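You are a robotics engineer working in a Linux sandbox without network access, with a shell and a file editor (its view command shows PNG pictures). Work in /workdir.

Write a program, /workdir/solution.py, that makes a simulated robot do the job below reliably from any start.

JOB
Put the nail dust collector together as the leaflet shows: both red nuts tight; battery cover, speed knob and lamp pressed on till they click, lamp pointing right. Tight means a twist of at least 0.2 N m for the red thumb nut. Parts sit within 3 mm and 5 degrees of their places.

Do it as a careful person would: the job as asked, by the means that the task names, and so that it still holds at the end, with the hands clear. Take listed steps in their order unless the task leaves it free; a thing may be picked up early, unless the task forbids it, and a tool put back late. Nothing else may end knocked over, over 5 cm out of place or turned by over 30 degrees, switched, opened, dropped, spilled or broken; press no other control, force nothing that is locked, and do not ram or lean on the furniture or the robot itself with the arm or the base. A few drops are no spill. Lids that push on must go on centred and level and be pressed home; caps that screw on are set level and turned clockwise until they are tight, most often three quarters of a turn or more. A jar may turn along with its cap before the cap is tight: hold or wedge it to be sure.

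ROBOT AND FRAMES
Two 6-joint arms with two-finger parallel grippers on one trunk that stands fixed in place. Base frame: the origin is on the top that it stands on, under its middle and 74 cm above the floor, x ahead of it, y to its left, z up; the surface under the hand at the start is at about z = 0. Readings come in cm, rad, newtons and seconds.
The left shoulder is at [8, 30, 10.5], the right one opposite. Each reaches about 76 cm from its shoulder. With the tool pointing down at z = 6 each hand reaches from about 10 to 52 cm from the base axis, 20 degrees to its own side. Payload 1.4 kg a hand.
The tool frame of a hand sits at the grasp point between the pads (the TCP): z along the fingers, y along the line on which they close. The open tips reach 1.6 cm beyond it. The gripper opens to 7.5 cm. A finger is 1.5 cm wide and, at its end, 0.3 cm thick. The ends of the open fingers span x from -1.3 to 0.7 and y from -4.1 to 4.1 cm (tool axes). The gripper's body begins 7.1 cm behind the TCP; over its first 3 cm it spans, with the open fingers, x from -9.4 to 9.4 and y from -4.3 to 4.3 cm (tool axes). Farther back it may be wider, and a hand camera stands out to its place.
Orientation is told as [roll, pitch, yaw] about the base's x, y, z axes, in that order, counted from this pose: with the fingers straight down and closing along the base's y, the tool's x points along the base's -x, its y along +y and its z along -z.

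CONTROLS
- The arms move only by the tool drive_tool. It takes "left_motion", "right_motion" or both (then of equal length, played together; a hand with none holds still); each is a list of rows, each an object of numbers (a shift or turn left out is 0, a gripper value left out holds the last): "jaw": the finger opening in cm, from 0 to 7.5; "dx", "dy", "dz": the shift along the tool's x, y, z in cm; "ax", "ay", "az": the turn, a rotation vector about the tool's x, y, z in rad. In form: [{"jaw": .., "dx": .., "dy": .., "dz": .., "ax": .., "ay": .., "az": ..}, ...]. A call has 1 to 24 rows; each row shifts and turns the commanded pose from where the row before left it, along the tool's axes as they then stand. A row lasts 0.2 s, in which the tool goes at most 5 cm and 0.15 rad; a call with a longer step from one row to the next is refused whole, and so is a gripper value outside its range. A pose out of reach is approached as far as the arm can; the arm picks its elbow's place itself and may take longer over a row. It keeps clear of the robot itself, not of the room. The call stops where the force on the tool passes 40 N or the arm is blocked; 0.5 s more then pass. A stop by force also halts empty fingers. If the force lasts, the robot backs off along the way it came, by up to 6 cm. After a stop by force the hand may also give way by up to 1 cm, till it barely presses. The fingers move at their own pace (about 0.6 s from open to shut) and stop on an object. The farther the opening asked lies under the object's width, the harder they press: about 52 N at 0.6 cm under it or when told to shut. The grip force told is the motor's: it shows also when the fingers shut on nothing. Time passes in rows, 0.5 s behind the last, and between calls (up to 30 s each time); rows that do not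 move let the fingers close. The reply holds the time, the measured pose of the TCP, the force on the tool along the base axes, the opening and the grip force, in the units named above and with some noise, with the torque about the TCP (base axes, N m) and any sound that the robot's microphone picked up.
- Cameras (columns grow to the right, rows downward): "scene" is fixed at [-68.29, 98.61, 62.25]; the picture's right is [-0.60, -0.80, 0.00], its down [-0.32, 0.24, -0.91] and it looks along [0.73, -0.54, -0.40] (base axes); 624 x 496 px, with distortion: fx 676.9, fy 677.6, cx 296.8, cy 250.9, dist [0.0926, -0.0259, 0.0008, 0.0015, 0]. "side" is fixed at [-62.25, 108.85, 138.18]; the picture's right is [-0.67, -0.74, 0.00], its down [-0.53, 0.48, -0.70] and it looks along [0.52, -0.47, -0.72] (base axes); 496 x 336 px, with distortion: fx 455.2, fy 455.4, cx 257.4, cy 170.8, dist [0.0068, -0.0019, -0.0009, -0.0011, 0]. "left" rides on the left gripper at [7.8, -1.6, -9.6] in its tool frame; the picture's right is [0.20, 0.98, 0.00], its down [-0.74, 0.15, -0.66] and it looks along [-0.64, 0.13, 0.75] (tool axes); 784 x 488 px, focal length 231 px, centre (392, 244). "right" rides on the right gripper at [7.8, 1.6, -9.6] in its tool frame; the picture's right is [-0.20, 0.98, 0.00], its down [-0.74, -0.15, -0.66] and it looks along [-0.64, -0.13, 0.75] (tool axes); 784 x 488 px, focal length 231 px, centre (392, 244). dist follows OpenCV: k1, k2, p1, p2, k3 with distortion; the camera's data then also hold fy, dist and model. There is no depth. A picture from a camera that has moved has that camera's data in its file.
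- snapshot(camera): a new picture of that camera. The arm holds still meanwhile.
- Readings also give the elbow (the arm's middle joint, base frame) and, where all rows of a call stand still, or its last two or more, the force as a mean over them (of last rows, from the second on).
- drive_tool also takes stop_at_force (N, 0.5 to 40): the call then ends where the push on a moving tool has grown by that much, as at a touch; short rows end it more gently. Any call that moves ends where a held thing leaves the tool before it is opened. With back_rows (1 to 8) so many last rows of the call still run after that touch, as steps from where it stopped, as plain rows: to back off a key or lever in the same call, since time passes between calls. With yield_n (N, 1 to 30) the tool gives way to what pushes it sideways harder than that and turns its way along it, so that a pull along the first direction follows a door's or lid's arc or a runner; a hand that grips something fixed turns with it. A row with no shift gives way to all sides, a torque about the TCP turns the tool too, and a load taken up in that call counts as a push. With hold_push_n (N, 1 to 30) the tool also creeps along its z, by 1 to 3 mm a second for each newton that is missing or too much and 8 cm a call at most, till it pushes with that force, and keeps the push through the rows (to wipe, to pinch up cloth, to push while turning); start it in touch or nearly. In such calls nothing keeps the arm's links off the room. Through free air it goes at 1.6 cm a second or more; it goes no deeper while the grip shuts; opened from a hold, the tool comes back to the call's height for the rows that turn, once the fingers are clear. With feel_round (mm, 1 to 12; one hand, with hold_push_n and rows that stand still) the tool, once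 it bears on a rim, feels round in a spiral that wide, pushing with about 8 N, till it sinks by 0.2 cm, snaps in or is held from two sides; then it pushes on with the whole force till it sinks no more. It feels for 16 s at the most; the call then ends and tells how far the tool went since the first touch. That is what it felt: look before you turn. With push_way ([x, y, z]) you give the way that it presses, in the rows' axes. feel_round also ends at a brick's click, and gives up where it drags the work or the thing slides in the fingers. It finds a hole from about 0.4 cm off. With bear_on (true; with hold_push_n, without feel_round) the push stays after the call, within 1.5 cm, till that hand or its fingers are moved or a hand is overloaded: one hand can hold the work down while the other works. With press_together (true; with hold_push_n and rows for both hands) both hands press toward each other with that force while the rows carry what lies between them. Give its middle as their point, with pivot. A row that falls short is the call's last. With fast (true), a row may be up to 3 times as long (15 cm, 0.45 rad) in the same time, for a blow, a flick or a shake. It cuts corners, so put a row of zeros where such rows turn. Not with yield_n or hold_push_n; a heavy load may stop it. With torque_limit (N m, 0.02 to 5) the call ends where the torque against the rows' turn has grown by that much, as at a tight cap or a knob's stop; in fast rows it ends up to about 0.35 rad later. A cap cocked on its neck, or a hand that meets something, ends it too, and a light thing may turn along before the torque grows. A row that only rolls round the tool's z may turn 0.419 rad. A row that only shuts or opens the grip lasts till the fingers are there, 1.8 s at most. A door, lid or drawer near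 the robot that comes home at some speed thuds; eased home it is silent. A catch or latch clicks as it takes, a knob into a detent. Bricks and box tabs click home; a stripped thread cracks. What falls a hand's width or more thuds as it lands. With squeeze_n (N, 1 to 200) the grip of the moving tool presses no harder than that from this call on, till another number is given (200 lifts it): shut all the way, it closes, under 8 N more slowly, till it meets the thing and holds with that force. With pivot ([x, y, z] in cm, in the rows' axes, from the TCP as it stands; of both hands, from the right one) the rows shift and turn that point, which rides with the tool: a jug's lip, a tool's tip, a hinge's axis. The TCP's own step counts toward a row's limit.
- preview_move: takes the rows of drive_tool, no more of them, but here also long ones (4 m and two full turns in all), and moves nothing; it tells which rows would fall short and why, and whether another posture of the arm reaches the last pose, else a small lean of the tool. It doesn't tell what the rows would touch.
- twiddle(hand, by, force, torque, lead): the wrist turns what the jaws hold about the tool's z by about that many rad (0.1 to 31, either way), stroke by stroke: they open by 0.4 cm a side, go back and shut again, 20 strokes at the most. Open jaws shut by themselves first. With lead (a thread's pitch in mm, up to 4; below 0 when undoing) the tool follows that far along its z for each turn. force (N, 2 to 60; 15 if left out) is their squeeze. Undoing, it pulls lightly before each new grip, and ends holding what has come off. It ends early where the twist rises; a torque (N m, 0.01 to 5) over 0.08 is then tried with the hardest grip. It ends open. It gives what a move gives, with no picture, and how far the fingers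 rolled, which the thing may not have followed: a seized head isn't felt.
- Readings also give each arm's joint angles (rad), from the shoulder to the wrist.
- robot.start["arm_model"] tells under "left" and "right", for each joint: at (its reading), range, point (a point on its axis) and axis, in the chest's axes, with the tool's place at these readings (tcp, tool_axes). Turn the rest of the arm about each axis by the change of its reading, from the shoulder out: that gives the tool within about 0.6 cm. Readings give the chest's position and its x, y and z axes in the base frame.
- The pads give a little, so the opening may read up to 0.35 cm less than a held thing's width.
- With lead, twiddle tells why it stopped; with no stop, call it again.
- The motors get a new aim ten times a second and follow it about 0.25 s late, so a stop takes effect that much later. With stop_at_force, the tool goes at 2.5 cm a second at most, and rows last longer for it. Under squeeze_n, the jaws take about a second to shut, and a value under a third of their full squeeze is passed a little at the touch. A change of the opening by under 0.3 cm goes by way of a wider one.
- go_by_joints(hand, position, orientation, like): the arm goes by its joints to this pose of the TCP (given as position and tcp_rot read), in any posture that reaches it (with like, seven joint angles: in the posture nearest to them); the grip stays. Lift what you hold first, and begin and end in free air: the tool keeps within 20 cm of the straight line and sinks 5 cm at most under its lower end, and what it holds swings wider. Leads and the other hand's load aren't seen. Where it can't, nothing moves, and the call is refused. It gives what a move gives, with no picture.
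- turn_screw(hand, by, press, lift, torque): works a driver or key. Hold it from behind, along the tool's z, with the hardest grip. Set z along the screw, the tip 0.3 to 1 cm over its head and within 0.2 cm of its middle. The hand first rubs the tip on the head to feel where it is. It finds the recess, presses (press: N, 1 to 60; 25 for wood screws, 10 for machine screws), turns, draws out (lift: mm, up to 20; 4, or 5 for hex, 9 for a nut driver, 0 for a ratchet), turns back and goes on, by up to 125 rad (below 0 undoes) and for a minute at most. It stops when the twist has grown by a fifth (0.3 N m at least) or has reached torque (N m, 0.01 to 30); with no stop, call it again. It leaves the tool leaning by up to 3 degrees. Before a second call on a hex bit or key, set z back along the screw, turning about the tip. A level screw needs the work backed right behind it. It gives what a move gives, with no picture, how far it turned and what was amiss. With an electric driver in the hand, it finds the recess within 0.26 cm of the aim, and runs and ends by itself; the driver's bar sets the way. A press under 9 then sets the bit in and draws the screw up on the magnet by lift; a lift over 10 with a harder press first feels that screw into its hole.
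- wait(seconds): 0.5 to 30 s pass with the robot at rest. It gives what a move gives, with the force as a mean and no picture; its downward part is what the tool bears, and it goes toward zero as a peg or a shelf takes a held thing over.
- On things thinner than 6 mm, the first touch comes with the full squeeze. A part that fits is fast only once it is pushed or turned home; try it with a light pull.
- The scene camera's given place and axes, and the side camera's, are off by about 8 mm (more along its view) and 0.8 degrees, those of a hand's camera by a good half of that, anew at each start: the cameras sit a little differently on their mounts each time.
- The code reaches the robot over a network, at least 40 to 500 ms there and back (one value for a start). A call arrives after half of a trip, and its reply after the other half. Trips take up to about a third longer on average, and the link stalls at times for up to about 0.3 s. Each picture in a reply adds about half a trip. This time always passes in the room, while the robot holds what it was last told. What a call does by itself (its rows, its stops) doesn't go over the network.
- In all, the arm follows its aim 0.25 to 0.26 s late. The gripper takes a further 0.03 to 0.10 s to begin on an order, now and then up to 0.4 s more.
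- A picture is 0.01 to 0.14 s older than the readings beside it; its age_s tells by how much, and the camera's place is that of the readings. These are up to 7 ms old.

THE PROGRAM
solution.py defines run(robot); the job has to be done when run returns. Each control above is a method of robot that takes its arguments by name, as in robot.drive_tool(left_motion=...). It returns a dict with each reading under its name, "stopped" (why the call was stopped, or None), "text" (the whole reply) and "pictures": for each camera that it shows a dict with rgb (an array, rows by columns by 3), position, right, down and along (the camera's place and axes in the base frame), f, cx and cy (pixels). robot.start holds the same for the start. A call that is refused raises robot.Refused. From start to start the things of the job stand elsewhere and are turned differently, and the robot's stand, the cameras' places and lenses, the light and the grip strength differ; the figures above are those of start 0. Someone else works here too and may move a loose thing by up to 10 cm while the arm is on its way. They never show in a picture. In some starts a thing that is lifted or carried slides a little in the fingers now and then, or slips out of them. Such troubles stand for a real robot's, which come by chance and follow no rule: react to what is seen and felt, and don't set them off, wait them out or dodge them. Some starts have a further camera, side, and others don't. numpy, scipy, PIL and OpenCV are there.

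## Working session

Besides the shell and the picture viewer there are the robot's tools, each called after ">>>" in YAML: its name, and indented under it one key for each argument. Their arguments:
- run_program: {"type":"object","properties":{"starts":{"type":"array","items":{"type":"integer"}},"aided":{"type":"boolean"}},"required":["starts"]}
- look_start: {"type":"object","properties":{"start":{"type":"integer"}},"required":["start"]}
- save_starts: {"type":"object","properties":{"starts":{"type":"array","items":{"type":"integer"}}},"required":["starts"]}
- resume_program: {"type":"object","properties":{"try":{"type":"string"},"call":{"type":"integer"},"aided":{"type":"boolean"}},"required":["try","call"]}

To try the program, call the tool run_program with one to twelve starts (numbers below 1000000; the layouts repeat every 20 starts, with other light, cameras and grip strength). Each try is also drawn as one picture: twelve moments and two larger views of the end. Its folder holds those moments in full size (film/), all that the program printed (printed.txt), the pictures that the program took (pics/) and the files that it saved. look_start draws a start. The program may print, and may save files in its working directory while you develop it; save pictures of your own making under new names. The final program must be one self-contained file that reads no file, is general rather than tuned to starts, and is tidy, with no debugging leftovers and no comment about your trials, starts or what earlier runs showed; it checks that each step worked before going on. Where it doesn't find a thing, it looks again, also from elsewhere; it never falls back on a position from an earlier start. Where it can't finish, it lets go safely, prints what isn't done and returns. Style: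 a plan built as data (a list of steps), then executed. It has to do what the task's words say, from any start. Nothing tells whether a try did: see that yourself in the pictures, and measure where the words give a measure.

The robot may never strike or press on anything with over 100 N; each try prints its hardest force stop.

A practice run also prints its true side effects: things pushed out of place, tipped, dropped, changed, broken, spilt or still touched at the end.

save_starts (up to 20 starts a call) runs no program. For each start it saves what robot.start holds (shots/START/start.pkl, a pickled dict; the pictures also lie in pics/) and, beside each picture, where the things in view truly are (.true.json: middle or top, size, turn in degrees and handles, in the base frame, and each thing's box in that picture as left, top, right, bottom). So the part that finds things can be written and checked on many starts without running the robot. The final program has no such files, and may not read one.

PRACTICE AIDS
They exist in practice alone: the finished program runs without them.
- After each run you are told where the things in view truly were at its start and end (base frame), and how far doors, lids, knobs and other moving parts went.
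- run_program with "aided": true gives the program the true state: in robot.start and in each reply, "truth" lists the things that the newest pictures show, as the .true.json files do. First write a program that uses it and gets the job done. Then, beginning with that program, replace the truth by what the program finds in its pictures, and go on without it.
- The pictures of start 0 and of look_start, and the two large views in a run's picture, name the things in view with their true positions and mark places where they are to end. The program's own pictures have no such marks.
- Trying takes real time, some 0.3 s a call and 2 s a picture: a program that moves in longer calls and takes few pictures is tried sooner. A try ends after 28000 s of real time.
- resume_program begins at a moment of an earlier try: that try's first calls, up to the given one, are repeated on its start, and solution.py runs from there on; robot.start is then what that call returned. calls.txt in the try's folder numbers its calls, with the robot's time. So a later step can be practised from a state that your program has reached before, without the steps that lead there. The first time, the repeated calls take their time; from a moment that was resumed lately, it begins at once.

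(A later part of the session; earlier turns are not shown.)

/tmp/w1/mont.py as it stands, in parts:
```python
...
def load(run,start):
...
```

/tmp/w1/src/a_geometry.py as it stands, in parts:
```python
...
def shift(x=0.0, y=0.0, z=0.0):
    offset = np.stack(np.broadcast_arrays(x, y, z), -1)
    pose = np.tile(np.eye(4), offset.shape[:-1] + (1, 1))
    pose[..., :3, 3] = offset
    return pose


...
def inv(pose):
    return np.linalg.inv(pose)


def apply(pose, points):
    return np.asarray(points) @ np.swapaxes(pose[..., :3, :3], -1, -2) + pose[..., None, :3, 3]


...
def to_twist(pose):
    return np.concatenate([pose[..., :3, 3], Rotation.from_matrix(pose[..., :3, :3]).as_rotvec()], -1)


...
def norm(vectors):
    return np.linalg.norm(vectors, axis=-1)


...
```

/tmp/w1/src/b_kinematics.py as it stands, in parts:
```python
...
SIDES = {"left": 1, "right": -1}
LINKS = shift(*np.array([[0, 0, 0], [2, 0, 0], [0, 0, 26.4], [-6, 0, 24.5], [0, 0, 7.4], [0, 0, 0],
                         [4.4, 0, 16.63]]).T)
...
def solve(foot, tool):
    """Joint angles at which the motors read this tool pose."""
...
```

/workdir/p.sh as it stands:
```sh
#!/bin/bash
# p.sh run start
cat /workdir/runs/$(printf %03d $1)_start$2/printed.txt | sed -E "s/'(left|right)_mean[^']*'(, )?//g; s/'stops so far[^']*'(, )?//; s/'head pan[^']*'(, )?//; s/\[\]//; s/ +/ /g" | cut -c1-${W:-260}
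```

```bash
cd /workdir && cat > t34.py <<'E'
import pickle,sys,glob
exec(open('src/a_geometry.py').read()+open('src/b_kinematics.py').read())
np.set_printoptions(precision=3,suppress=True,linewidth=200,floatmode='fixed',sign=' ')
R=pickle.load(open('cmdlog.pkl','rb'))
rows=[]
for d,n,h,k,C,M,sh,g in R:
    foot=shift(6,30*SIDES[h],10.5);c=solve(foot,C);m=solve(foot,M)
    w=apply(inv(foot)@C@inv(LINKS[6]),[[0,0,0]])[0];wm=apply(inv(foot)@M@inv(LINKS[6]),[[0,0,0]])[0]
    r=lambda w:np.hypot(np.hypot(*w[:2])-2,w[2])
    lag=to_twist(inv(M)@C)
    rows.append((d,n,h,k,c,m,r(w),r(wm),norm(lag[:3]),norm(lag[3:]),sh,g))
print('big lags')
for d,n,h,k,c,m,rc,rm,lp,la,sh,g in rows:
    if la>0.05 and (g<3 or rc>49) and n>3: print(d,n,h[0],k,'m',m,'c23',c[2:4],'reach %.2f %.2f lag %.2f %.3f'%(rc,rm,lp,la),sh or '',g)
A=np.array([(x[6],x[7],x[8],x[9]) for x in rows])
for a,b in zip([40,46,48,49,50,50.3,50.6,50.8,51,51.2],[46,48,49,50,50.3,50.6,50.8,51,51.2,53]):
    s=A[(A[:,0]>a)&(A[:,0]<=b)]
    if len(s): print(a,b,len(s),'dr',np.percentile(s[:,0]-s[:,1],[10,50,90]),'la',np.percentile(s[:,3],[50,90,100]))
E
python t34.py
```

```text
big lags
028_start41 511 r 19 m [ 0.266  0.205  1.478  1.048 -0.004  0.002] c23 [ 1.413  0.980] reach 41.79 40.10 lag 18.28 0.461 True 0.1
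028_start41 512 r 1 m [ 0.265  0.205  1.478  1.048 -0.007  0.001] c23 [ 1.413  0.980] reach 41.79 40.10 lag 18.28 0.460  0.0
028_start41 514 r 10 m [ 0.268  0.207  1.475  1.048 -0.006  0.003] c23 [ 1.594  0.648] reach 40.83 40.16 lag 38.57 0.944 True 0.1
028_start41 516 r 17 m [ 0.267  0.207  1.476  1.047 -0.006  0.002] c23 [ 1.647  0.304] reach 42.18 40.15 lag 58.44 1.425 True 0.1
028_start41 518 r 8 m [ 0.267  0.207  1.475  1.048 -0.006  0.002] c23 [ 1.540  0.058] reach 45.73 40.16 lag 75.73 1.905 True 0.1
028_start41 519 r 8 m [ 0.267  0.207  1.475  1.048 -0.006  0.002] c23 [ 1.271 -0.071] reach 50.81 40.16 lag 90.15 2.384 True 0.0
028_start41 520 r 8 m [ 0.267  0.207  1.475  1.048 -0.006  0.002] c23 [ 0.691 -0.000] reach 57.01 40.16 lag 101.49 2.863 True 0.1
028_start41 521 r 8 m [ 0.267  0.207  1.475  1.048 -0.006  0.002] c23 [ nan  nan] reach 64.28 40.16 lag 109.92 2.943 True 0.0
028_start41 522 r 1 m [ 0.268  0.207  1.475  1.048 -0.006  0.002] c23 [ nan  nan] reach 64.28 40.16 lag 109.92 2.943  39.8
028_start41 523 r 4 m [ 0.268  0.207  1.475  1.048 -0.006  0.002] c23 [ nan  nan] reach 62.00 40.16 lag 108.06 2.972 True 40.0
028_start41 524 r 1 m [ 0.268  0.207  1.475  1.047 -0.006  0.002] c23 [ nan  nan] reach 62.00 40.16 lag 108.06 2.972  0.1
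028_start41 525 r 13 m [-0.998 -0.234  1.552  1.415 -0.011 -0.005] c23 [ 1.212 -0.427] reach 52.74 36.23 lag 94.54 2.982  0.1
028_start41 526 r 12 m [-0.321  0.196  1.594  0.787 -0.349 -0.470] c23 [ nan  nan] reach 68.33 39.80 lag 118.51 2.965  0.1
028_start41 527 r 1 m [-0.322  0.196  1.594  0.787 -0.349 -0.477] c23 [ nan  nan] reach 68.33 39.81 lag 118.52 2.971  0.0
028_start41 529 r 5 m [-0.179  0.293  1.667  0.577 -0.410 -0.566] c23 [ nan  nan] reach 72.66 39.90 lag 122.52 2.963  0.0
028_start41 531 r 5 m [-0.179  0.326  1.776  0.434 -0.410 -0.569] c23 [ nan  nan] reach 75.62 38.63 lag 122.69 2.965  0.1
028_start41 533 r 1 m [-0.179  0.334  1.779  0.440 -0.410 -0.579] c23 [ nan  nan] reach 75.85 38.54 lag 122.33 2.971  0.1
028_start41 534 r 1 m [-0.179  0.334  1.778  0.440 -0.410 -0.579] c23 [ nan  nan] reach 75.83 38.55 lag 122.31 2.974  0.0
028_start41 535 r 1 m [-0.178  0.333  1.780  0.441 -0.409 -0.578] c23 [ nan  nan] reach 75.82 38.50 lag 122.20 2.977  0.1
028_start41 536 r 1 m [-0.180  0.334  1.778  0.444 -0.411 -0.576] c23 [ nan  nan] reach 75.82 38.53 lag 122.20 2.975  51.4
028_start41 537 r 4 m [-0.176  0.325  1.722  0.512 -0.411 -0.573] c23 [ nan  nan] reach 74.08 39.21 lag 122.00 2.973  51.8
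028_start41 539 r 13 m [ 0.324  0.468  1.131  0.878 -0.224 -0.295] c23 [ nan  nan] reach 61.70 47.15 lag 122.08 2.859 True 52.0
028_start41 542 r 18 m [ 0.324  0.467  1.132  0.877 -0.224 -0.295] c23 [ 0.683 -0.388] reach 57.75 47.14 lag 117.80 2.646 True 52.1
028_start41 544 r 24 m [ 0.324  0.468  1.133  0.876 -0.224 -0.295] c23 [ 0.531 -0.358] reach 58.48 47.13 lag 118.13 2.818 True 52.8
028_start41 545 r 24 m [ 0.324  0.467  1.133  0.876 -0.224 -0.295] c23 [ nan  nan] reach 60.38 47.13 lag 119.12 2.993 True 52.1
028_start41 546 r 24 m [ 0.324  0.468  1.132  0.878 -0.223 -0.295] c23 [ nan  nan] reach 63.31 47.14 lag 120.74 3.116 True 52.0
028_start41 547 r 24 m [ 0.324  0.468  1.132  0.877 -0.223 -0.295] c23 [ nan  nan] reach 67.14 47.13 lag 122.95 2.942 True 52.2
028_start41 548 r 24 m [ 0.324  0.468  1.132  0.877 -0.223 -0.295] c23 [ nan  nan] reach 71.53 47.13 lag 125.61 2.778 True 52.1
028_start41 549 r 15 m [ 0.075    nan    nan    nan -0.209 -0.298] c23 [ 0.649 -0.371] reach 57.93 52.00 lag 120.98 2.903 True 51.8
028_start41 550 r 1 m [ 0.078  0.858  0.305  1.313 -0.204 -0.298] c23 [ 0.649 -0.371] reach 57.93 52.02 lag 121.22 2.904  0.0
028_start43 422 l 24 m [ 0.251  0.687  0.818  1.404 -0.011 -1.255] c23 [ 0.849  1.478] reach 46.45 47.32 lag 2.46 0.095  0.0
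028_start43 423 l 7 m [ 0.530  0.870  0.506  1.283 -0.023 -1.670] c23 [ 0.482  1.477] reach 49.79 51.05 lag 4.26 0.179  0.1
028_start43 424 l 1 m [ 0.530  0.869  0.519  1.279 -0.024 -1.674] c23 [ 0.482  1.477] reach 49.79 50.99 lag 4.12 0.171  0.0
028_start43 426 l 10 m [ 0.566  0.822  0.664  1.367 -0.029 -1.711] c23 [ 1.135  1.368] reach 43.51 49.14 lag 12.45 0.371 True 0.0
028_start43 428 l 12 m [ 0.597  0.656  1.347  1.229 -0.036 -1.751] c23 [ 1.643  1.150] reach 36.20 41.14 lag 9.03 0.207  0.1
028_start43 430 l 4 m [ 0.607  0.744  1.174  1.168 -0.022 -1.755] c23 [ 1.506  1.045] reach 39.61 44.36 lag 9.54 0.189  0.1
028_start43 431 l 1 m [ 0.606  0.752  1.165  1.134 -0.020 -1.754] c23 [ 1.491  1.010] reach 40.14 44.75 lag 9.90 0.196  0.1
028_start43 432 l 1 m [ 0.606  0.768  1.144  1.138 -0.020 -1.753] c23 [ 1.481  1.005] reach 40.37 45.04 lag 10.09 0.197  0.1
028_start43 433 l 1 m [ 0.609  0.766  1.146  1.136 -0.019 -1.752] c23 [ 1.482  1.002] reach 40.37 45.03 lag 10.15 0.199  0.1
028_start43 436 l 1 m [ 0.604  0.768  1.096  1.176 -0.026 -1.750] c23 [ 1.427  1.078] reach 40.82 45.46 lag 9.33 0.196  0.0
028_start43 437 l 24 m [ 0.150  0.559  0.680  1.406 -0.402  0.662] c23 [ 0.956  1.453] reach 45.35 48.71 lag 8.43 0.292  0.2
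028_start43 438 l 9 m [-0.000  0.312  1.159  1.357 -0.524  1.506] c23 [ 1.259  1.414] reach 41.31 43.23 lag 5.72 0.194  0.0
028_start43 440 l 16 m [ 0.344 -0.080  1.581  1.321 -0.009  0.015] c23 [ 1.674  1.390] reach 34.03 36.28 lag 4.33 0.205  0.0
028_start43 442 l 6 m [ 0.687  0.311  1.130  1.370 -0.008  0.005] c23 [ 1.349  1.363] reach 40.17 43.57 lag 6.54 0.211  0.0
028_start43 444 l 16 m [ 1.036  0.317  1.132  1.367  0.514 -1.501] c23 [ 1.339  1.363] reach 40.34 43.56 lag 6.56 0.200  0.0
028_start43 446 l 9 m [ 0.701  0.855  0.592  1.346  0.096 -1.696] c23 [ 1.106  1.322] reach 44.26 49.92 lag 12.34 0.359  0.1
028_start43 447 l 1 m [ 0.703  0.865  0.594  1.340  0.099 -1.695] c23 [ 1.106  1.322] reach 44.26 49.94 lag 12.08 0.353 True 0.0
028_start43 449 l 8 m [ 0.604  0.727  1.175  1.141 -0.016 -1.752] c23 [ 1.344  1.266] reach 40.93 44.55 lag 10.13 0.348  0.0
028_start43 451 l 6 m [ 0.597  0.867  0.944  1.235 -0.016 -1.757] c23 [ 1.180  1.292] reach 43.38 47.07 lag 11.05 0.339  0.1
028_start43 453 l 4 m [ 0.597  1.005  0.722  1.316 -0.017 -1.760] c23 [ 1.060  1.317] reach 44.95 48.96 lag 11.55 0.333  0.1
028_start43 454 l 1 m [ 0.598  1.000  0.736  1.305 -0.022 -1.761] c23 [ 1.060  1.317] reach 44.94 48.91 lag 11.54 0.337  0.0
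028_start43 455 l 1 m [ 0.602  1.006  0.723  1.314 -0.019 -1.760] c23 [ 1.053  1.325] reach 44.99 48.98 lag 11.54 0.339  0.0
028_start43 458 l 1 m [ 0.599  1.016  0.632  1.318 -0.018 -1.766] c23 [ 0.958  1.400] reach 45.69 49.79 lag 12.55 0.407 True 0.0
028_start43 459 l 24 m [ 0.213  0.537  0.976  1.361 -0.344  0.232] c23 [ nan  nan] reach 47.65 45.74 lag 4.22 0.399  0.0
028_start43 460 l 12 m [-0.032  0.258  1.240  1.326 -0.549  1.457] c23 [ 0.562  1.874] reach 46.49 42.20 lag 4.21 0.400  0.1
028_start43 462 l 16 m [ 0.338  0.283  1.165  1.345 -0.004  0.002] c23 [ 0.522  1.902] reach 46.60 43.24 lag 2.77 0.412  0.0
028_start43 464 l 14 m [ 0.340  0.298  1.151  1.365 -0.523  1.490] c23 [ 0.506  1.921] reach 46.59 43.30 lag 5.13 0.408  0.0
028_start43 466 l 16 m [ 0.692  0.302  1.154  1.363 -0.001  0.006] c23 [ 0.597  1.879] reach 46.19 43.27 lag 3.04 0.402  0.0
028_start43 468 l 8 m [ 0.551  0.800  0.660  1.250 -0.087 -0.201] c23 [ nan  nan] reach 49.75 50.04 lag 9.12 0.407  0.0
028_start43 469 l 1 m [ 0.551  0.808  0.639  1.255 -0.085 -0.199] c23 [ nan  nan] reach 49.75 50.20 lag 9.45 0.417  0.1
028_start43 471 l 7 m [ 0.506  0.928  0.755  0.998 -0.115 -0.259] c23 [ 0.854  1.200] reach 48.42 50.97 lag 11.69 0.409  0.0
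028_start43 473 l 5 m [ 0.506  0.908  0.898  0.911 -0.119 -0.260] c23 [ 1.036  1.085] reach 46.97 50.02 lag 12.09 0.403  0.2
028_start43 475 l 1 m [ 0.509  0.905  0.905  0.886 -0.118 -0.261] c23 [ 1.031  1.069] reach 47.15 50.11 lag 12.11 0.403  0.0
028_start43 476 l 1 m [ 0.507  0.905  0.902  0.883 -0.122 -0.261] c23 [ 1.021  1.073] reach 47.27 50.17 lag 12.18 0.408  0.1
028_start43 477 l 1 m [ 0.509  0.908  0.898  0.884 -0.122 -0.266] c23 [ 1.015  1.079] reach 47.30 50.21 lag 12.21 0.410  0.1
028_start43 478 l 1 m [ 0.509  0.912  0.886  0.896 -0.120 -0.264] c23 [ 1.011  1.084] reach 47.31 50.27 lag 12.24 0.409  0.0
028_start43 496 l 1 m [-0.877 -0.125  1.992  0.883  0.241  0.708] c23 [ 1.418  1.378] reach 38.89 30.53 lag 12.13 0.405  0.1
028_start43 497 l 4 m [-0.883 -0.127  1.898  0.963  0.239  0.712] c23 [ 1.260  1.494] reach 40.77 32.10 lag 12.00 0.409  0.1
028_start43 499 l 22 m [ 0.997 -0.233  1.559  1.423  0.027  0.008] c23 [ 0.897  1.979] reach 42.90 36.06 lag 3.64 0.410  0.1
028_start43 618 l 20 m [-1.401 -0.446  1.843  1.417 -0.007 -0.001] c23 [ 0.917  2.058] reach 42.35 30.42 lag 15.04 0.406  0.0
028_start43 620 l 5 m [-1.075 -0.447  1.853  1.418 -0.009 -0.013] c23 [ 1.014  2.024] reach 41.40 30.21 lag 13.12 0.411  0.0
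028_start43 622 l 17 m [ 1.003 -0.245  1.565  1.417  0.002  0.003] c23 [ 0.878  1.986] reach 43.07 35.98 lag 3.81 0.411  0.0
028_start44 78 r 14 m [ 0.328 -0.195  1.977  0.860 -0.011 -0.047] c23 [ 2.017  0.823] reach 30.38 31.05 lag 1.85 0.064 True 0.0
028_start44 79 r 1 m [ 0.331 -0.194  1.977  0.861 -0.011 -0.050] c23 [ 2.017  0.823] reach 30.38 31.04 lag 1.77 0.058  0.0
028_start44 81 r 7 m [ 0.368 -0.186  1.931  0.898 -0.009 -0.049] c23 [ 2.341  0.443] reach 25.26 31.84 lag 11.69 0.150 True 0.2
028_start44 83 r 11 m [ 0.379 -0.209  2.033  0.783 -0.010 -0.044] c23 [ 2.619 -0.189] reach 22.40 30.30 lag 21.75 0.225 True 0.0
028_start44 85 r 5 m [ 0.380 -0.206  2.035  0.783 -0.010 -0.044] c23 [ 2.640 -0.699] reach 24.49 30.25 lag 31.36 0.303 True 0.1
028_start44 86 r 5 m [ 0.380 -0.207  2.036  0.783 -0.010 -0.044] c23 [ 2.479 -1.026] reach 29.53 30.25 lag 40.99 0.381 True 0.0
028_start44 87 r 5 m [ 0.380 -0.207  2.036  0.783 -0.010 -0.044] c23 [ 2.190 -1.134] reach 36.35 30.24 lag 50.61 0.459 True 0.1
028_start44 88 r 5 m [ 0.380 -0.207  2.036  0.783 -0.010 -0.044] c23 [ 1.799 -1.088] reach 44.12 30.24 lag 60.22 0.537 True 0.1
028_start44 91 r 1 m [ 0.378 -0.196  1.955  0.879 -0.012 -0.048] c23 [ 1.914 -1.119] reach 41.98 31.43 lag 59.36 0.518  0.0
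028_start44 92 r 13 m [-0.999 -0.226  1.529  1.445  0.014  0.001] c23 [ 2.371 -1.075] reach 32.21 36.48 lag 57.85 0.516  0.1
028_start44 96 r 9 m [-0.621 -0.282  2.069  1.509  0.082  0.409] c23 [ 1.865 -0.485] reach 41.86 25.07 lag 57.75 0.521  0.0
028_start44 97 r 1 m [-0.620 -0.282  2.069  1.510  0.083  0.408] c23 [ 1.865 -0.485] reach 41.86 25.05 lag 57.74 0.520  0.1
028_start44 99 r 9 m [-0.599 -0.237  2.412  1.282  0.089  0.435] c23 [ 1.307 -0.138] reach 50.55 17.89 lag 58.31 0.524 True 0.0
028_start44 101 r 5 m [-0.599 -0.188  2.492  1.155  0.090  0.435] c23 [ 1.096 -0.049] reach 53.13 16.51 lag 58.33 0.526  0.0
028_start44 103 r 1 m [-0.590 -0.166  2.503  1.134  0.088  0.432] c23 [ 1.051 -0.019] reach 53.57 16.36 lag 58.23 0.522  0.1
028_start44 104 r 1 m [-0.593 -0.170  2.506  1.136  0.081  0.429] c23 [ 1.057 -0.024] reach 53.52 16.26 lag 58.24 0.521  0.2
028_start44 105 r 1 m [-0.593 -0.173  2.506  1.138  0.079  0.429] c23 [ 1.057 -0.024] reach 53.52 16.26 lag 58.28 0.522  51.0
028_start44 106 r 4 m [-0.599 -0.218  2.447  1.236  0.080  0.424] c23 [ 1.249 -0.113] reach 51.30 17.23 lag 58.05 0.521  50.5
028_start44 109 r 24 m [-0.090 -0.008  2.059  0.999  0.293  0.242] c23 [ 1.395 -0.441] reach 50.18 28.16 lag 58.86 0.524  51.6
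028_start44 110 r 24 m [ 0.379  0.303  1.807  1.018  0.423 -0.531] c23 [ 0.839  0.037] reach 55.65 33.72 lag 59.96 0.531  51.2
028_start44 111 r 22 m [ 0.792  0.497  1.627  0.952  0.309 -1.291] c23 [ nan  nan] reach 60.59 37.93 lag 61.90 0.528  51.3
028_start44 113 r 6 m [ 0.792  0.515  1.645  0.910  0.307 -1.293] c23 [ nan  nan] reach 61.82 37.87 lag 62.22 0.529  50.8
028_start44 114 r 1 m [ 0.793  0.515  1.645  0.913  0.311 -1.295] c23 [ nan  nan] reach 61.42 37.85 lag 61.68 0.517  51.0
028_start44 115 r 1 m [ 0.790  0.514  1.649  0.910  0.311 -1.297] c23 [ nan  nan] reach 61.42 37.80 lag 61.69 0.519  0.1
028_start44 116 r 4 m [ 0.788  0.492  1.604  0.989  0.314 -1.299] c23 [ nan  nan] reach 59.51 38.13 lag 61.26 0.519  0.0
028_start44 118 r 17 m [ 0.571 -0.004  1.885  0.567  0.058  0.019] c23 [ 1.620 -1.084] reach 47.17 35.31 lag 61.54 0.515  0.1
028_start44 119 r 1 m [ 0.568 -0.003  1.884  0.566  0.058  0.022] c23 [ 1.620 -1.084] reach 47.17 35.33 lag 61.56 0.520  0.1
028_start44 121 r 6 m [ 0.562  0.073  2.166  0.196  0.051  0.022] c23 [ 1.026 -0.880] reach 54.91 31.39 lag 61.94 0.520  0.2
028_start44 123 r 4 m [ 0.561  0.116  2.222  0.100  0.049  0.023] c23 [ 0.795 -0.784] reach 56.83 30.68 lag 61.79 0.519  0.2
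028_start44 125 r 1 m [ 0.564  0.125  2.227  0.087  0.051  0.024] c23 [ 0.748 -0.759] reach 57.15 30.64 lag 61.80 0.518  0.0
028_start44 126 r 1 m [ 0.563  0.130  2.228  0.087  0.050  0.035] c23 [ 0.739 -0.753] reach 57.21 30.63 lag 61.66 0.525  0.1
028_start44 127 r 1 m [ 0.563  0.130  2.227  0.088  0.048  0.030] c23 [ 0.750 -0.762] reach 57.14 30.63 lag 61.57 0.525  0.2
028_start44 128 r 1 m [ 0.564  0.128  2.226  0.080  0.047  0.030] c23 [ 0.759 -0.770] reach 57.07 30.70 lag 61.66 0.526  0.0
028_start44 129 r 1 m [ 0.566  0.129  2.229  0.076  0.050  0.032] c23 [ 0.759 -0.770] reach 57.07 30.67 lag 61.61 0.526  51.3
028_start44 130 r 4 m [ 0.562  0.094  2.189  0.163  0.049  0.030] c23 [ 0.989 -0.871] reach 55.25 31.06 lag 61.09 0.522  50.6
028_start44 132 r 15 m [ 0.907  0.923  0.447  1.061 -0.029 -0.078] c23 [ 0.345 -0.093] reach 58.82 53.06 lag 66.41 0.530  51.1
028_start44 134 r 7 m [ 0.991  0.951  0.704  0.778 -0.059 -0.104] c23 [ nan  nan] reach 65.91 53.01 lag 67.36 0.528  50.8
028_start44 136 r 1 m [ 0.991  0.954  0.708  0.771 -0.058 -0.102] c23 [ nan  nan] reach 66.23 53.02 lag 67.42 0.522  50.4
028_start44 137 r 1 m [ 0.994  0.960  0.714  0.757 -0.057 -0.102] c23 [ nan  nan] reach 66.55 53.05 lag 67.45 0.523  51.3
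028_start44 138 r 4 m [ 0.995  0.963  0.732  0.741 -0.057 -0.101] c23 [ nan  nan] reach 66.83 52.99 lag 67.23 0.523  51.4
028_start44 139 r 4 m [ 0.995  0.960  0.746  0.707 -0.058 -0.101] c23 [ nan  nan] reach 67.31 53.07 lag 67.92 0.523  50.9
028_start44 141 r 10 m [ 0.990  0.955  0.769  0.713 -0.075 -0.125] c23 [ nan  nan] reach 67.06 52.81 lag 67.17 0.529  51.6
028_start44 142 r 5 m [ 0.988  0.942  0.798  0.691 -0.078 -0.125] c23 [ nan  nan] reach 67.55 52.66 lag 67.63 0.520  50.8
028_start44 143 r 1 m [ 0.991  0.942  0.799  0.690 -0.077 -0.127] c23 [ nan  nan] reach 67.10 52.65 lag 67.03 0.516  51.1
028_start44 144 r 1 m [ 0.988  0.942  0.798  0.690 -0.078 -0.128] c23 [ nan  nan] reach 67.10 52.66 lag 67.10 0.518  0.0
028_start44 145 r 5 m [ 0.988  0.962  0.665  0.804 -0.078 -0.129] c23 [ nan  nan] reach 65.52 53.18 lag 67.16 0.518  0.1
028_start44 147 r 24 m [-0.359  0.195  1.130  1.312 -0.025 -0.045] c23 [ 2.048 -0.791] reach 38.90 43.99 lag 59.95 0.512  0.1
028_start44 148 r 8 m [-0.998 -0.224  1.523  1.443  0.002 -0.005] c23 [ 2.346 -1.070] reach 32.77 36.60 lag 58.60 0.514  0.1
028_start44 149 r 11 m [-0.025 -0.290  2.049  0.898  0.115  0.170] c23 [ 1.909 -1.174] reach 42.07 29.10 lag 59.25 0.525  0.1
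028_start44 150 r 1 m [-0.025 -0.288  2.048  0.899  0.113  0.168] c23 [ 1.909 -1.174] reach 42.07 29.12 lag 59.23 0.523  0.1
028_start44 152 r 6 m [ 0.046 -0.269  2.370  0.545  0.121  0.180] c23 [ 1.455 -1.036] reach 49.71 23.76 lag 59.41 0.523  0.0
028_start44 154 r 4 m [ 0.045 -0.236  2.432  0.451  0.121  0.180] c23 [ 1.316 -0.982] reach 51.62 22.87 lag 59.40 0.521  0.0
028_start44 156 r 1 m [ 0.051 -0.233  2.446  0.434  0.129  0.181] c23 [ 1.297 -0.974] reach 51.87 22.62 lag 59.27 0.521  0.1
028_start44 157 r 1 m [ 0.048 -0.230  2.444  0.436  0.128  0.184] c23 [ 1.297 -0.974] reach 51.87 22.66 lag 59.26 0.526  51.0
028_start44 158 r 4 m [ 0.045 -0.259  2.396  0.530  0.127  0.181] c23 [ 1.440 -1.029] reach 49.92 23.21 lag 58.66 0.520  50.6
028_start44 160 r 21 m [ 1.160  0.756  0.553  1.346 -0.130 -0.285] c23 [ 1.177 -0.270] reach 52.83 50.23 lag 64.57 0.530  50.8
028_start44 162 r 8 m [ 1.286  0.727  0.861  1.081 -0.148 -0.328] c23 [ 0.528 -0.003] reach 58.02 49.22 lag 64.71 0.531  50.6
028_start44 164 r 8 m [ 1.286  0.703  0.921  1.026 -0.153 -0.331] c23 [ nan  nan] reach 58.84 48.91 lag 65.52 0.525  50.6
028_start44 165 r 1 m [ 1.287  0.702  0.952  0.996 -0.155 -0.330] c23 [ nan  nan] reach 59.12 48.74 lag 65.19 0.527  50.7
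028_start44 166 r 5 m [ 1.288  0.694  0.977  0.973 -0.154 -0.330] c23 [ nan  nan] reach 59.74 48.59 lag 65.76 0.529  51.3
028_start44 167 r 1 m [ 1.288  0.681  1.002  0.952 -0.155 -0.331] c23 [ nan  nan] reach 59.90 48.41 lag 65.97 0.527  51.1
028_start44 169 r 1 m [ 1.286  0.679  1.003  0.953 -0.155 -0.331] c23 [ nan  nan] reach 59.39 48.39 lag 65.45 0.522  50.8
028_start44 170 r 1 m [ 1.286  0.679  1.003  0.952 -0.155 -0.331] c23 [ nan  nan] reach 59.39 48.39 lag 65.43 0.522  0.0
028_start44 171 r 4 m [ 1.286  0.695  0.887  1.048 -0.154 -0.330] c23 [ 0.581 -0.044] reach 57.84 49.15 lag 65.41 0.521  0.0
028_start44 173 r 23 m [ 0.054  0.264  1.485  1.088  0.407  0.871] c23 [ 1.475 -0.464] reach 48.98 39.69 lag 60.46 0.513  0.0
028_start44 174 r 1 m [ 0.053  0.262  1.488  1.088  0.408  0.874] c23 [ 1.475 -0.464] reach 48.98 39.63 lag 60.45 0.517  0.0
028_start44 176 r 6 m [ 0.021  0.284  1.809  0.738  0.417  0.891] c23 [ 0.865 -0.282] reach 56.28 35.72 lag 60.86 0.510  0.0
028_start44 178 r 4 m [ 0.022  0.314  1.866  0.652  0.425  0.898] c23 [ 0.572 -0.158] reach 58.11 35.10 lag 60.77 0.517  0.0
028_start44 180 r 1 m [ 0.021  0.320  1.871  0.642  0.423  0.899] c23 [ 0.499 -0.120] reach 58.39 35.06 lag 60.74 0.519  0.2
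028_start44 181 r 1 m [ 0.021  0.323  1.872  0.641  0.422  0.900] c23 [ 0.499 -0.120] reach 58.39 35.05 lag 60.62 0.519  50.8
028_start44 182 r 4 m [ 0.022  0.304  1.827  0.715  0.423  0.900] c23 [ 0.834 -0.269] reach 56.52 35.49 lag 60.05 0.519  50.8
028_start44 184 r 23 m [ 1.122  0.752  0.673  1.252 -0.076 -0.164] c23 [ 0.975 -0.173] reach 54.95 49.91 lag 64.37 0.528  50.8
028_start44 186 r 8 m [ 1.286  0.731  0.820  1.102 -0.145 -0.318] c23 [ 0.623 -0.055] reach 57.61 49.53 lag 65.08 0.531  50.9
028_start44 188 r 6 m [ 1.288  0.714  0.880  1.050 -0.144 -0.317] c23 [ 0.496 -0.005] reach 58.17 49.21 lag 65.16 0.529  51.4
028_start44 189 r 5 m [ 1.287  0.708  0.913  1.021 -0.149 -0.319] c23 [ nan  nan] reach 58.69 49.03 lag 65.32 0.530  51.0
028_start44 190 r 5 m [ 1.289  0.694  0.963  0.980 -0.152 -0.319] c23 [ nan  nan] reach 59.15 48.72 lag 65.38 0.530  51.0
028_start44 191 r 4 m [ 1.288  0.690  0.974  0.969 -0.155 -0.323] c23 [ nan  nan] reach 59.55 48.66 lag 65.85 0.527  50.6
028_start44 193 r 7 m [ 1.286  0.692  0.978  0.970 -0.155 -0.323] c23 [ nan  nan] reach 61.45 48.59 lag 68.15 0.535  50.6
028_start44 194 r 1 m [ 1.287  0.690  0.977  0.968 -0.155 -0.323] c23 [ nan  nan] reach 59.34 48.62 lag 65.42 0.519  51.0
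028_start44 195 r 1 m [ 1.287  0.691  0.978  0.970 -0.154 -0.324] c23 [ nan  nan] reach 59.34 48.60 lag 65.33 0.519  0.1
028_start44 196 r 5 m [ 1.286  0.714  0.841  1.077 -0.154 -0.323] c23 [ 0.595 -0.044] reach 57.76 49.47 lag 65.47 0.521  0.0
028_start44 198 r 24 m [-0.740 -0.081  1.342  1.466 -0.025 -0.043] c23 [ 2.330 -0.963] reach 32.97 39.63 lag 58.90 0.510  0.0
028_start44 199 r 4 m [-0.995 -0.229  1.540  1.432 -0.000 -0.000] c23 [ 2.335 -1.059] reach 33.02 36.35 lag 58.55 0.515  0.1
028_start45 505 r 22 m [ 0.297  0.510  1.065  1.308 -0.248 -0.756] c23 [ 0.871  1.407] reach 46.71 44.93 lag 13.69 0.422 True 0.0
028_start45 506 r 1 m [ 0.297  0.508  1.067  1.283 -0.225 -0.755] c23 [ 0.871  1.407] reach 46.71 45.09 lag 14.13 0.435  0.0
028_start46 201 r 19 m [ 0.356  0.452  1.180  1.118 -0.026 -0.102] c23 [ 1.124  1.095] reach 45.65 44.65 lag 11.58 0.262 True 0.1
028_start46 202 r 1 m [ 0.384  0.451  1.181  1.116 -0.031 -0.104] c23 [ 1.124  1.095] reach 45.65 44.63 lag 10.33 0.231  0.1
028_start46 206 r 9 m [ 0.672  0.557  1.403  0.821 -0.118 -0.086] c23 [ 1.349  0.793] reach 44.28 43.15 lag 8.88 0.206  0.0
028_start46 208 r 4 m [ 0.656  0.567  1.455  0.732 -0.100 -0.091] c23 [ 1.407  0.698] reach 43.97 42.86 lag 8.53 0.198  0.0
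028_start46 210 r 1 m [ 0.630  0.582  1.463  0.707 -0.070 -0.110] c23 [ 1.410  0.682] reach 44.02 42.90 lag 8.89 0.203  0.1
028_start46 211 r 1 m [ 0.622  0.591  1.481  0.697 -0.077 -0.112] c23 [ 1.409  0.685] reach 44.02 42.64 lag 8.92 0.207  0.2
028_start46 212 r 1 m [ 0.623  0.591  1.478  0.704 -0.077 -0.112] c23 [ 1.398  0.695] reach 44.16 42.64 lag 8.95 0.208  0.1
028_start46 213 r 1 m [ 0.624  0.591  1.466  0.709 -0.077 -0.116] c23 [ 1.388  0.699] reach 44.29 42.82 lag 9.03 0.205  0.1
028_start46 217 r 10 m [ 1.004  0.816  0.586  1.354 -0.037  0.030] c23 [ 0.558  1.321] reach 50.38 49.91 lag 9.10 0.202  51.3
028_start46 219 r 10 m [ 1.125  0.765  0.949  1.045 -0.016  0.082] c23 [ 0.917  1.018] reach 49.00 48.41 lag 9.00 0.206  50.7
028_start46 226 r 1 m [ 1.128  0.751  1.031  0.972 -0.011  0.083] c23 [ 0.997  0.943] reach 48.54 47.88 lag 9.07 0.201  0.0
028_start46 227 r 4 m [ 1.128  0.759  0.925  1.064 -0.013  0.083] c23 [ 0.895  1.040] reach 49.11 48.57 lag 9.09 0.203  0.1
028_start46 229 r 24 m [-0.739  0.011  1.109  1.483  0.011  0.021] c23 [ 1.200  1.400] reach 42.32 43.11 lag 7.77 0.205  0.1
028_start46 230 r 5 m [-0.993 -0.229  1.548  1.430  0.006  0.005] c23 [ 1.630  1.351] reach 35.13 36.22 lag 6.76 0.203  0.0
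028_start46 231 r 20 m [ 0.651  0.413  1.283  1.166 -0.281 -0.727] c23 [ 1.263  1.129] reach 43.25 42.66 lag 8.16 0.213  0.1
028_start46 232 r 1 m [ 0.651  0.415  1.282  1.168 -0.284 -0.727] c23 [ 1.263  1.129] reach 43.25 42.66 lag 8.10 0.212  0.0
028_start46 234 r 7 m [ 0.736  0.453  1.560  0.856 -0.292 -0.758] c23 [ 1.519  0.827] reach 40.97 39.96 lag 8.02 0.213  0.0
028_start46 236 r 4 m [ 0.735  0.472  1.627  0.765 -0.296 -0.764] c23 [ 1.576  0.743] reach 40.49 39.32 lag 7.95 0.207  0.0
028_start46 238 r 1 m [ 0.734  0.483  1.627  0.772 -0.293 -0.768] c23 [ 1.562  0.760] reach 40.64 39.26 lag 7.84 0.205  0.1
028_start46 239 r 1 m [ 0.735  0.488  1.615  0.786 -0.287 -0.771] c23 [ 1.549  0.769] reach 40.83 39.39 lag 7.83 0.202  0.0
028_start46 240 r 1 m [ 0.733  0.492  1.608  0.792 -0.289 -0.771] c23 [ 1.547  0.767] reach 40.87 39.50 lag 7.86 0.200  0.0
028_start46 241 r 1 m [ 0.736  0.491  1.607  0.791 -0.285 -0.767] c23 [ 1.550  0.760] reach 40.86 39.52 lag 7.85 0.201  0.5
028_start46 279 r 1 m [ 1.144  0.415  1.362  1.010 -0.094 -0.133] c23 [ 1.364  0.959] reach 42.80 42.46 lag 7.44 0.207  0.1
028_start46 280 r 4 m [ 1.141  0.421  1.248  1.112 -0.094 -0.135] c23 [ 1.268  1.057] reach 43.69 43.62 lag 7.52 0.205  0.0
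028_start46 282 r 23 m [-0.994 -0.222  1.542  1.433 -0.003  0.004] c23 [ 1.631  1.349] reach 35.12 36.30 lag 6.60 0.201  0.1
028_start46 283 r 17 m [ 0.296  0.678  0.880  1.085 -0.060 -0.038] c23 [ 0.795  1.081] reach 49.95 48.96 lag 10.60 0.208  0.1
028_start46 284 r 1 m [ 0.296  0.685  0.867  1.092 -0.060 -0.036] c23 [ 0.795  1.081] reach 49.95 49.06 lag 10.57 0.209  0.1
028_start46 286 r 6 m [ 0.427  0.761  0.915  0.969 -0.065 -0.043] c23 [ 0.833  0.960] reach 50.42 49.39 lag 10.90 0.211  0.0
028_start46 288 r 5 m [ 0.433  0.743  1.086  0.812 -0.065 -0.041] c23 [ 0.996  0.809] reach 49.52 48.28 lag 10.70 0.206  0.1
028_start46 290 r 1 m [ 0.434  0.744  1.089  0.808 -0.062 -0.048] c23 [ 1.008  0.801] reach 49.42 48.26 lag 10.59 0.204  0.1
028_start46 291 r 1 m [ 0.432  0.744  1.094  0.806 -0.063 -0.048] c23 [ 1.018  0.795] reach 49.32 48.20 lag 10.56 0.204  0.0
028_start46 292 r 1 m [ 0.432  0.744  1.101  0.800 -0.063 -0.048] c23 [ 1.022  0.791] reach 49.30 48.14 lag 10.49 0.204  0.1
028_start46 293 r 1 m [ 0.431  0.740  1.108  0.799 -0.063 -0.048] c23 [ 1.022  0.792] reach 49.30 48.06 lag 10.50 0.205  0.0
028_start46 294 r 1 m [ 0.432  0.740  1.107  0.800 -0.061 -0.048] c23 [ 1.022  0.792] reach 49.30 48.07 lag 10.49 0.205  50.9
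028_start46 295 r 4 m [ 0.433  0.739  1.040  0.873 -0.067 -0.047] c23 [ 0.938  0.878] reach 49.77 48.48 lag 10.57 0.201  50.9
028_start46 297 r 8 m [ 0.748  0.628  0.781  1.257 -0.093 -0.079] c23 [ 0.786  1.210] reach 49.10 48.79 lag 9.06 0.213  51.0
028_start46 309 r 1 m [ 0.909  0.400  1.332  0.912 -0.109 -0.109] c23 [ 1.326  0.872] reach 44.10 43.70 lag 8.30 0.203  0.0
028_start46 310 r 5 m [ 0.908  0.413  1.149  1.076 -0.112 -0.109] c23 [ 1.156  1.029] reach 45.66 45.42 lag 8.32 0.205  0.1
028_start46 312 r 21 m [-1.009 -0.220  1.530  1.446 -0.006 -0.009] c23 [ 1.617  1.359] reach 35.33 36.46 lag 6.76 0.203  0.1
028_start51 349 l 24 m [-0.773  0.758  0.472  1.427  0.095  0.418] c23 [ 0.507  1.477] reach 49.61 50.22 lag 1.79 0.065  50.7
028_start51 350 l 1 m [-0.781  0.789  0.422  1.397  0.100  0.427] c23 [ 0.480  1.475] reach 49.81 50.77 lag 2.78 0.099  51.9
030_start53 453 l 10 m [-1.121  0.734  0.876  0.904  0.273  0.371] c23 [ 0.888  0.867] reach 50.45 50.32 lag 1.68 0.056  55.9
030_start58 584 r 1 m [-0.228  1.081  0.574  1.320 -0.048  1.923] c23 [ 0.532  1.457] reach 49.57 50.26 lag 2.67 0.118  0.0
030_start58 613 r 20 m [-0.331  0.899  0.535  1.331  0.090 -0.972] c23 [ 0.443  1.470] reach 50.10 50.49 lag 1.98 0.096  0.0
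030_start58 614 r 1 m [-0.330  0.910  0.485  1.302  0.088 -0.972] c23 [ 0.435  1.385] reach 50.77 51.06 lag 1.42 0.067  0.1
030_start67 577 r 1 m [-0.024  1.146  0.694  1.175 -0.715  1.720] c23 [ 0.718  1.175] reach 50.05 50.28 lag 2.59 0.053  0.0
030_start67 578 r 1 m [-0.024  1.151  0.686  1.181 -0.714  1.717] c23 [ 0.720  1.178] reach 50.00 50.31 lag 3.05 0.066  0.4
40 46 2034 dr [-0.303  0.030  0.290] la [ 0.009  0.021  1.905]
46 48 299 dr [-0.586 -0.024  0.350] la [ 0.011  0.028  0.521]
48 49 186 dr [-0.649 -0.002  0.473] la [ 0.015  0.031  0.517]
49 50 236 dr [-0.357  0.025  0.364] la [ 0.014  0.039  0.523]
50 50.3 39 dr [-0.172 -0.025  0.557] la [ 0.016  0.047  0.524]
50.3 50.6 35 dr [-0.136  0.067  0.790] la [ 0.019  0.050  0.524]
50.6 50.8 18 dr [-0.152 -0.078  0.532] la [ 0.013  0.023  0.067]
50.8 51 11 dr [-0.181 -0.114  0.080] la [ 0.008  0.019  2.384]
51 51.2 22 dr [-0.094  0.014  0.463] la [ 0.010  0.014  0.020]
51.2 53 88 dr [-0.031  0.288 11.451] la [ 0.015  0.026  2.982]
```

```bash
cd /workdir && W=200 bash p.sh 30 67 | awk '/=== STEP 11/,/ #600 /' | cut -c1-170; python lk.py 30 67 572,574,581,583 1.2 150 50 650 420
```

```text
=== STEP 11 place wrist rest cpu 103
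STATE s11 call 566
 > wrist rest PICK right 39 0 4.74 T[ 39.92 20.98] z-8.54 yaw173 tilt0
 #567 t1097.4 l [ 18.69 49.97 23.95] F [0.3, -0.3, 0.1] [-0.02, 0.02, -0.01] g 3.48 0.0 
 #568 t1101.7 r [ 58.69 -24.53 10.44] F [-5.0, 0.5, 0.2] [-0.03, 0.0, -0.03] g 5.37 0.0 
 #569 t1102.9 r [ 58.66 -24.41 10.15] F [2.3, -1.2, 0.1] [0.03, 0.04, 0.03] g 6.55 0.1 
 look #570 nudge [ 0.01 0.01 -0.02 0.06 -0.03 0.12] rest 0.95/0.87/555| lamp 0.57/0.52/153
 #571 t1105.6 r [ 59.94 -17.29 6.73] F [2.6, -0.9, 0.7] [-0.04, 0.04, -0.01] g 6.55 0.0 
 look #572 nudge [ 0.06 -0.00 -0.00 0.10 -0.09 0.07] housing 0.96/0.50/11| brush 0.80/0.28/305| rest 0.91/0.78/662| lamp 0.69/0.52/214
 #573 t1108.4 r [ 60.44 -17.26 3.73] F [4.2, -1.7, 2.9] [-0.44, 0.1, -0.06] g 6.55 0.1 
 look #574 nudge [ 0.05 -0.00 -0.01 0.08 -0.01 0.09] brush 0.70/0.50/119| rest 0.91/0.85/748| lamp 0.50/0.53/124
 #575 t1110.4 r [ 60.43 -17.20 3.71] F [-12.3, 0.8, 1.8] [-0.3, 0.04, -0.09] g 6.55 0.0 
 #576 t1111.4 r [ 60.45 -17.09 3.76] F [-11.6, 0.2, 3.6] [-0.41, 0.03, -0.03] g 6.55 0.1 
 #577 t1112.5 r [ 60.40 -17.12 3.74] F [-0.7, -0.9, 5.5] [-0.51, 0.09, -0.08] g 6.55 0.0 
 #578 t1113.6 r [ 60.38 -17.12 3.67] F [-10.6, -0.3, 5.3] [-0.64, 0.06, 0.0] g 6.55 0.4 
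 #579 t1114.6 r [ 60.46 -17.24 3.71] F [-9.9, 1.9, 3.0] [-0.27, -0.01, -0.09] g 6.55 0.0 
place wrist rest: something is in the right arm's way
 > wrist rest PICK right 24 -6 4.74 T[ 39.82 20.98] z-8.54 yaw174 tilt0
 #580 t1116.1 r [ 60.46 -17.25 3.74] F [-4.3, 0.1, 2.3] [-0.23, 0.01, -0.07] g 6.55 0.0 
 look #581 nudge [-0.04 0.05 -0.11 -0.05 -0.01 0.19] housing 0.99/0.50/7| brush 0.72/0.50/133| rest 0.92/0.83/732| lamp 0.61/0.53/113
 #582 t1119.6 r [ 59.88 -16.86 4.88] F [11.7, 0.2, 1.1] [0.05, 0.06, 0.04] g 6.55 0.1 
 #583 t1120.8 r [ 59.71 -16.93 3.64] F [3.4, -0.6, 1.9] [-0.03, 0.03, 0.03] g 6.55 0.0 
place wrist rest: something is in the right arm's way
 > wrist rest PICK right 32 -6 4.74 T[ 39.82 20.98] z-8.54 yaw174 tilt0
 #584 t1122.2 r [ 59.72 -16.98 3.62] F [-1.5, 0.1, 0.4] [-0.01, -0.02, 0.04] g 6.55 0.0 
 look #585 nudge [-0.07 -0.01 -0.01 -0.03 -0.02 0.10] rest 0.91/0.80/705| lamp 0.64/0.55/213
 #586 t1125.9 r [ 59.99 -16.75 5.41] F [10.9, -0.3, 0.6] [-0.06, 0.06, -0.03] g 6.55 0.1 
 look #587 nudge [-0.05 -0.03 0.00 0.01 -0.03 0.15] brush 0.76/0.50/53| rest 0.88/0.81/743[ 0.05 0.02 0.00 -0.00 0.00 0.33]| lamp 0.73/0.55/215
 #588 t1128.3 r [ 60.07 -16.87 2.86] F [4.3, 0.0, 2.1] [-0.28, 0.1, -0.08] g 6.55 0.1 
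 look #589 nudge [ 0.04 -0.01 0.03 -0.05 0.02 0.11] rest 0.89/0.81/701
 #590 t1130.2 r [ 60.10 -16.87 3.02] F [5.6, -0.4, -0.4] [-0.01, 0.08, -0.01] g 6.55 0.1 
 #591 t1131.2 r [ 60.11 -16.86 3.05] F [-2.4, -0.3, -0.2] [0.02, 0.0, 0.0] g 6.55 0.1 
 #592 t1133.0 r [ 60.10 -16.86 3.05] F [-2.0, 1.4, 1.0] [-0.02, 0.01, 0.01] g 4.84 56.1 {'squeeze_n': 200} 
 #593 t1134.6 r [ 59.83 -16.93 3.86] F [2.8, 0.9, -1.5] [0.03, -0.04, 0.0] g 4.84 55.8 
 look #594 nudge [ 0.00 0.01 0.00 -0.01 0.00 0.01] rest 0.92/0.81/567[ 0.01 0.04 -0.04 0.26 0.25 0.08]| lamp 0.63/0.39/127
 > wrist rest RELAY inf 5.200863916502872 T[ 39.92 20.68] z-7.94 yaw172 tilt1
 #595 t1143.3 r [22.57 -3.46 3.76] F [-2.6, -1.4, -0.8] [-0.01, 0.01, -0.02] g 4.84 56.1 
 look #596 nudge [-0.01 0.04 -0.01 0.01 -0.00 -0.02] housing 0.89/0.50/203| brush 0.76/0.67/515| rest 0.85/0.82/562[-0.04 -0.06 -0.02 -0.17 -0.13 0.01]
 #597 t1146.4 r [22.49 -3.38 2.91] F [0.0, -1.7, 4.4] [-0.11, -0.16, 0.01] g 4.81 54.4 
 #598 t1147.5 r [22.57 -3.45 2.99] F [-0.7, -0.8, 1.1] [-0.01, 0.09, -0.05] g 4.81 54.7 
 #599 t1148.7 r [22.61 -3.41 2.83] F [-1.3, -0.6, 0.3] [0.01, 0.0, 0.01] g 5.71 0.0 
 #600 t1150.6 r [22.61 -3.45 6.11] F [0.3, -0.2, -1.5] [0.03, -0.02, -0.06] g 5.71 0.1 Traceback (most recent call last):
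  File "/workdir/lk.py", line 28, in <module>
    k=float(sys.argv[4]) if len(sys.argv)>4 else 1;ims=[render(L[abs(n)],k,n>0) for n in ns]
                                                               ~^^^^^^^^
KeyError: 583
```

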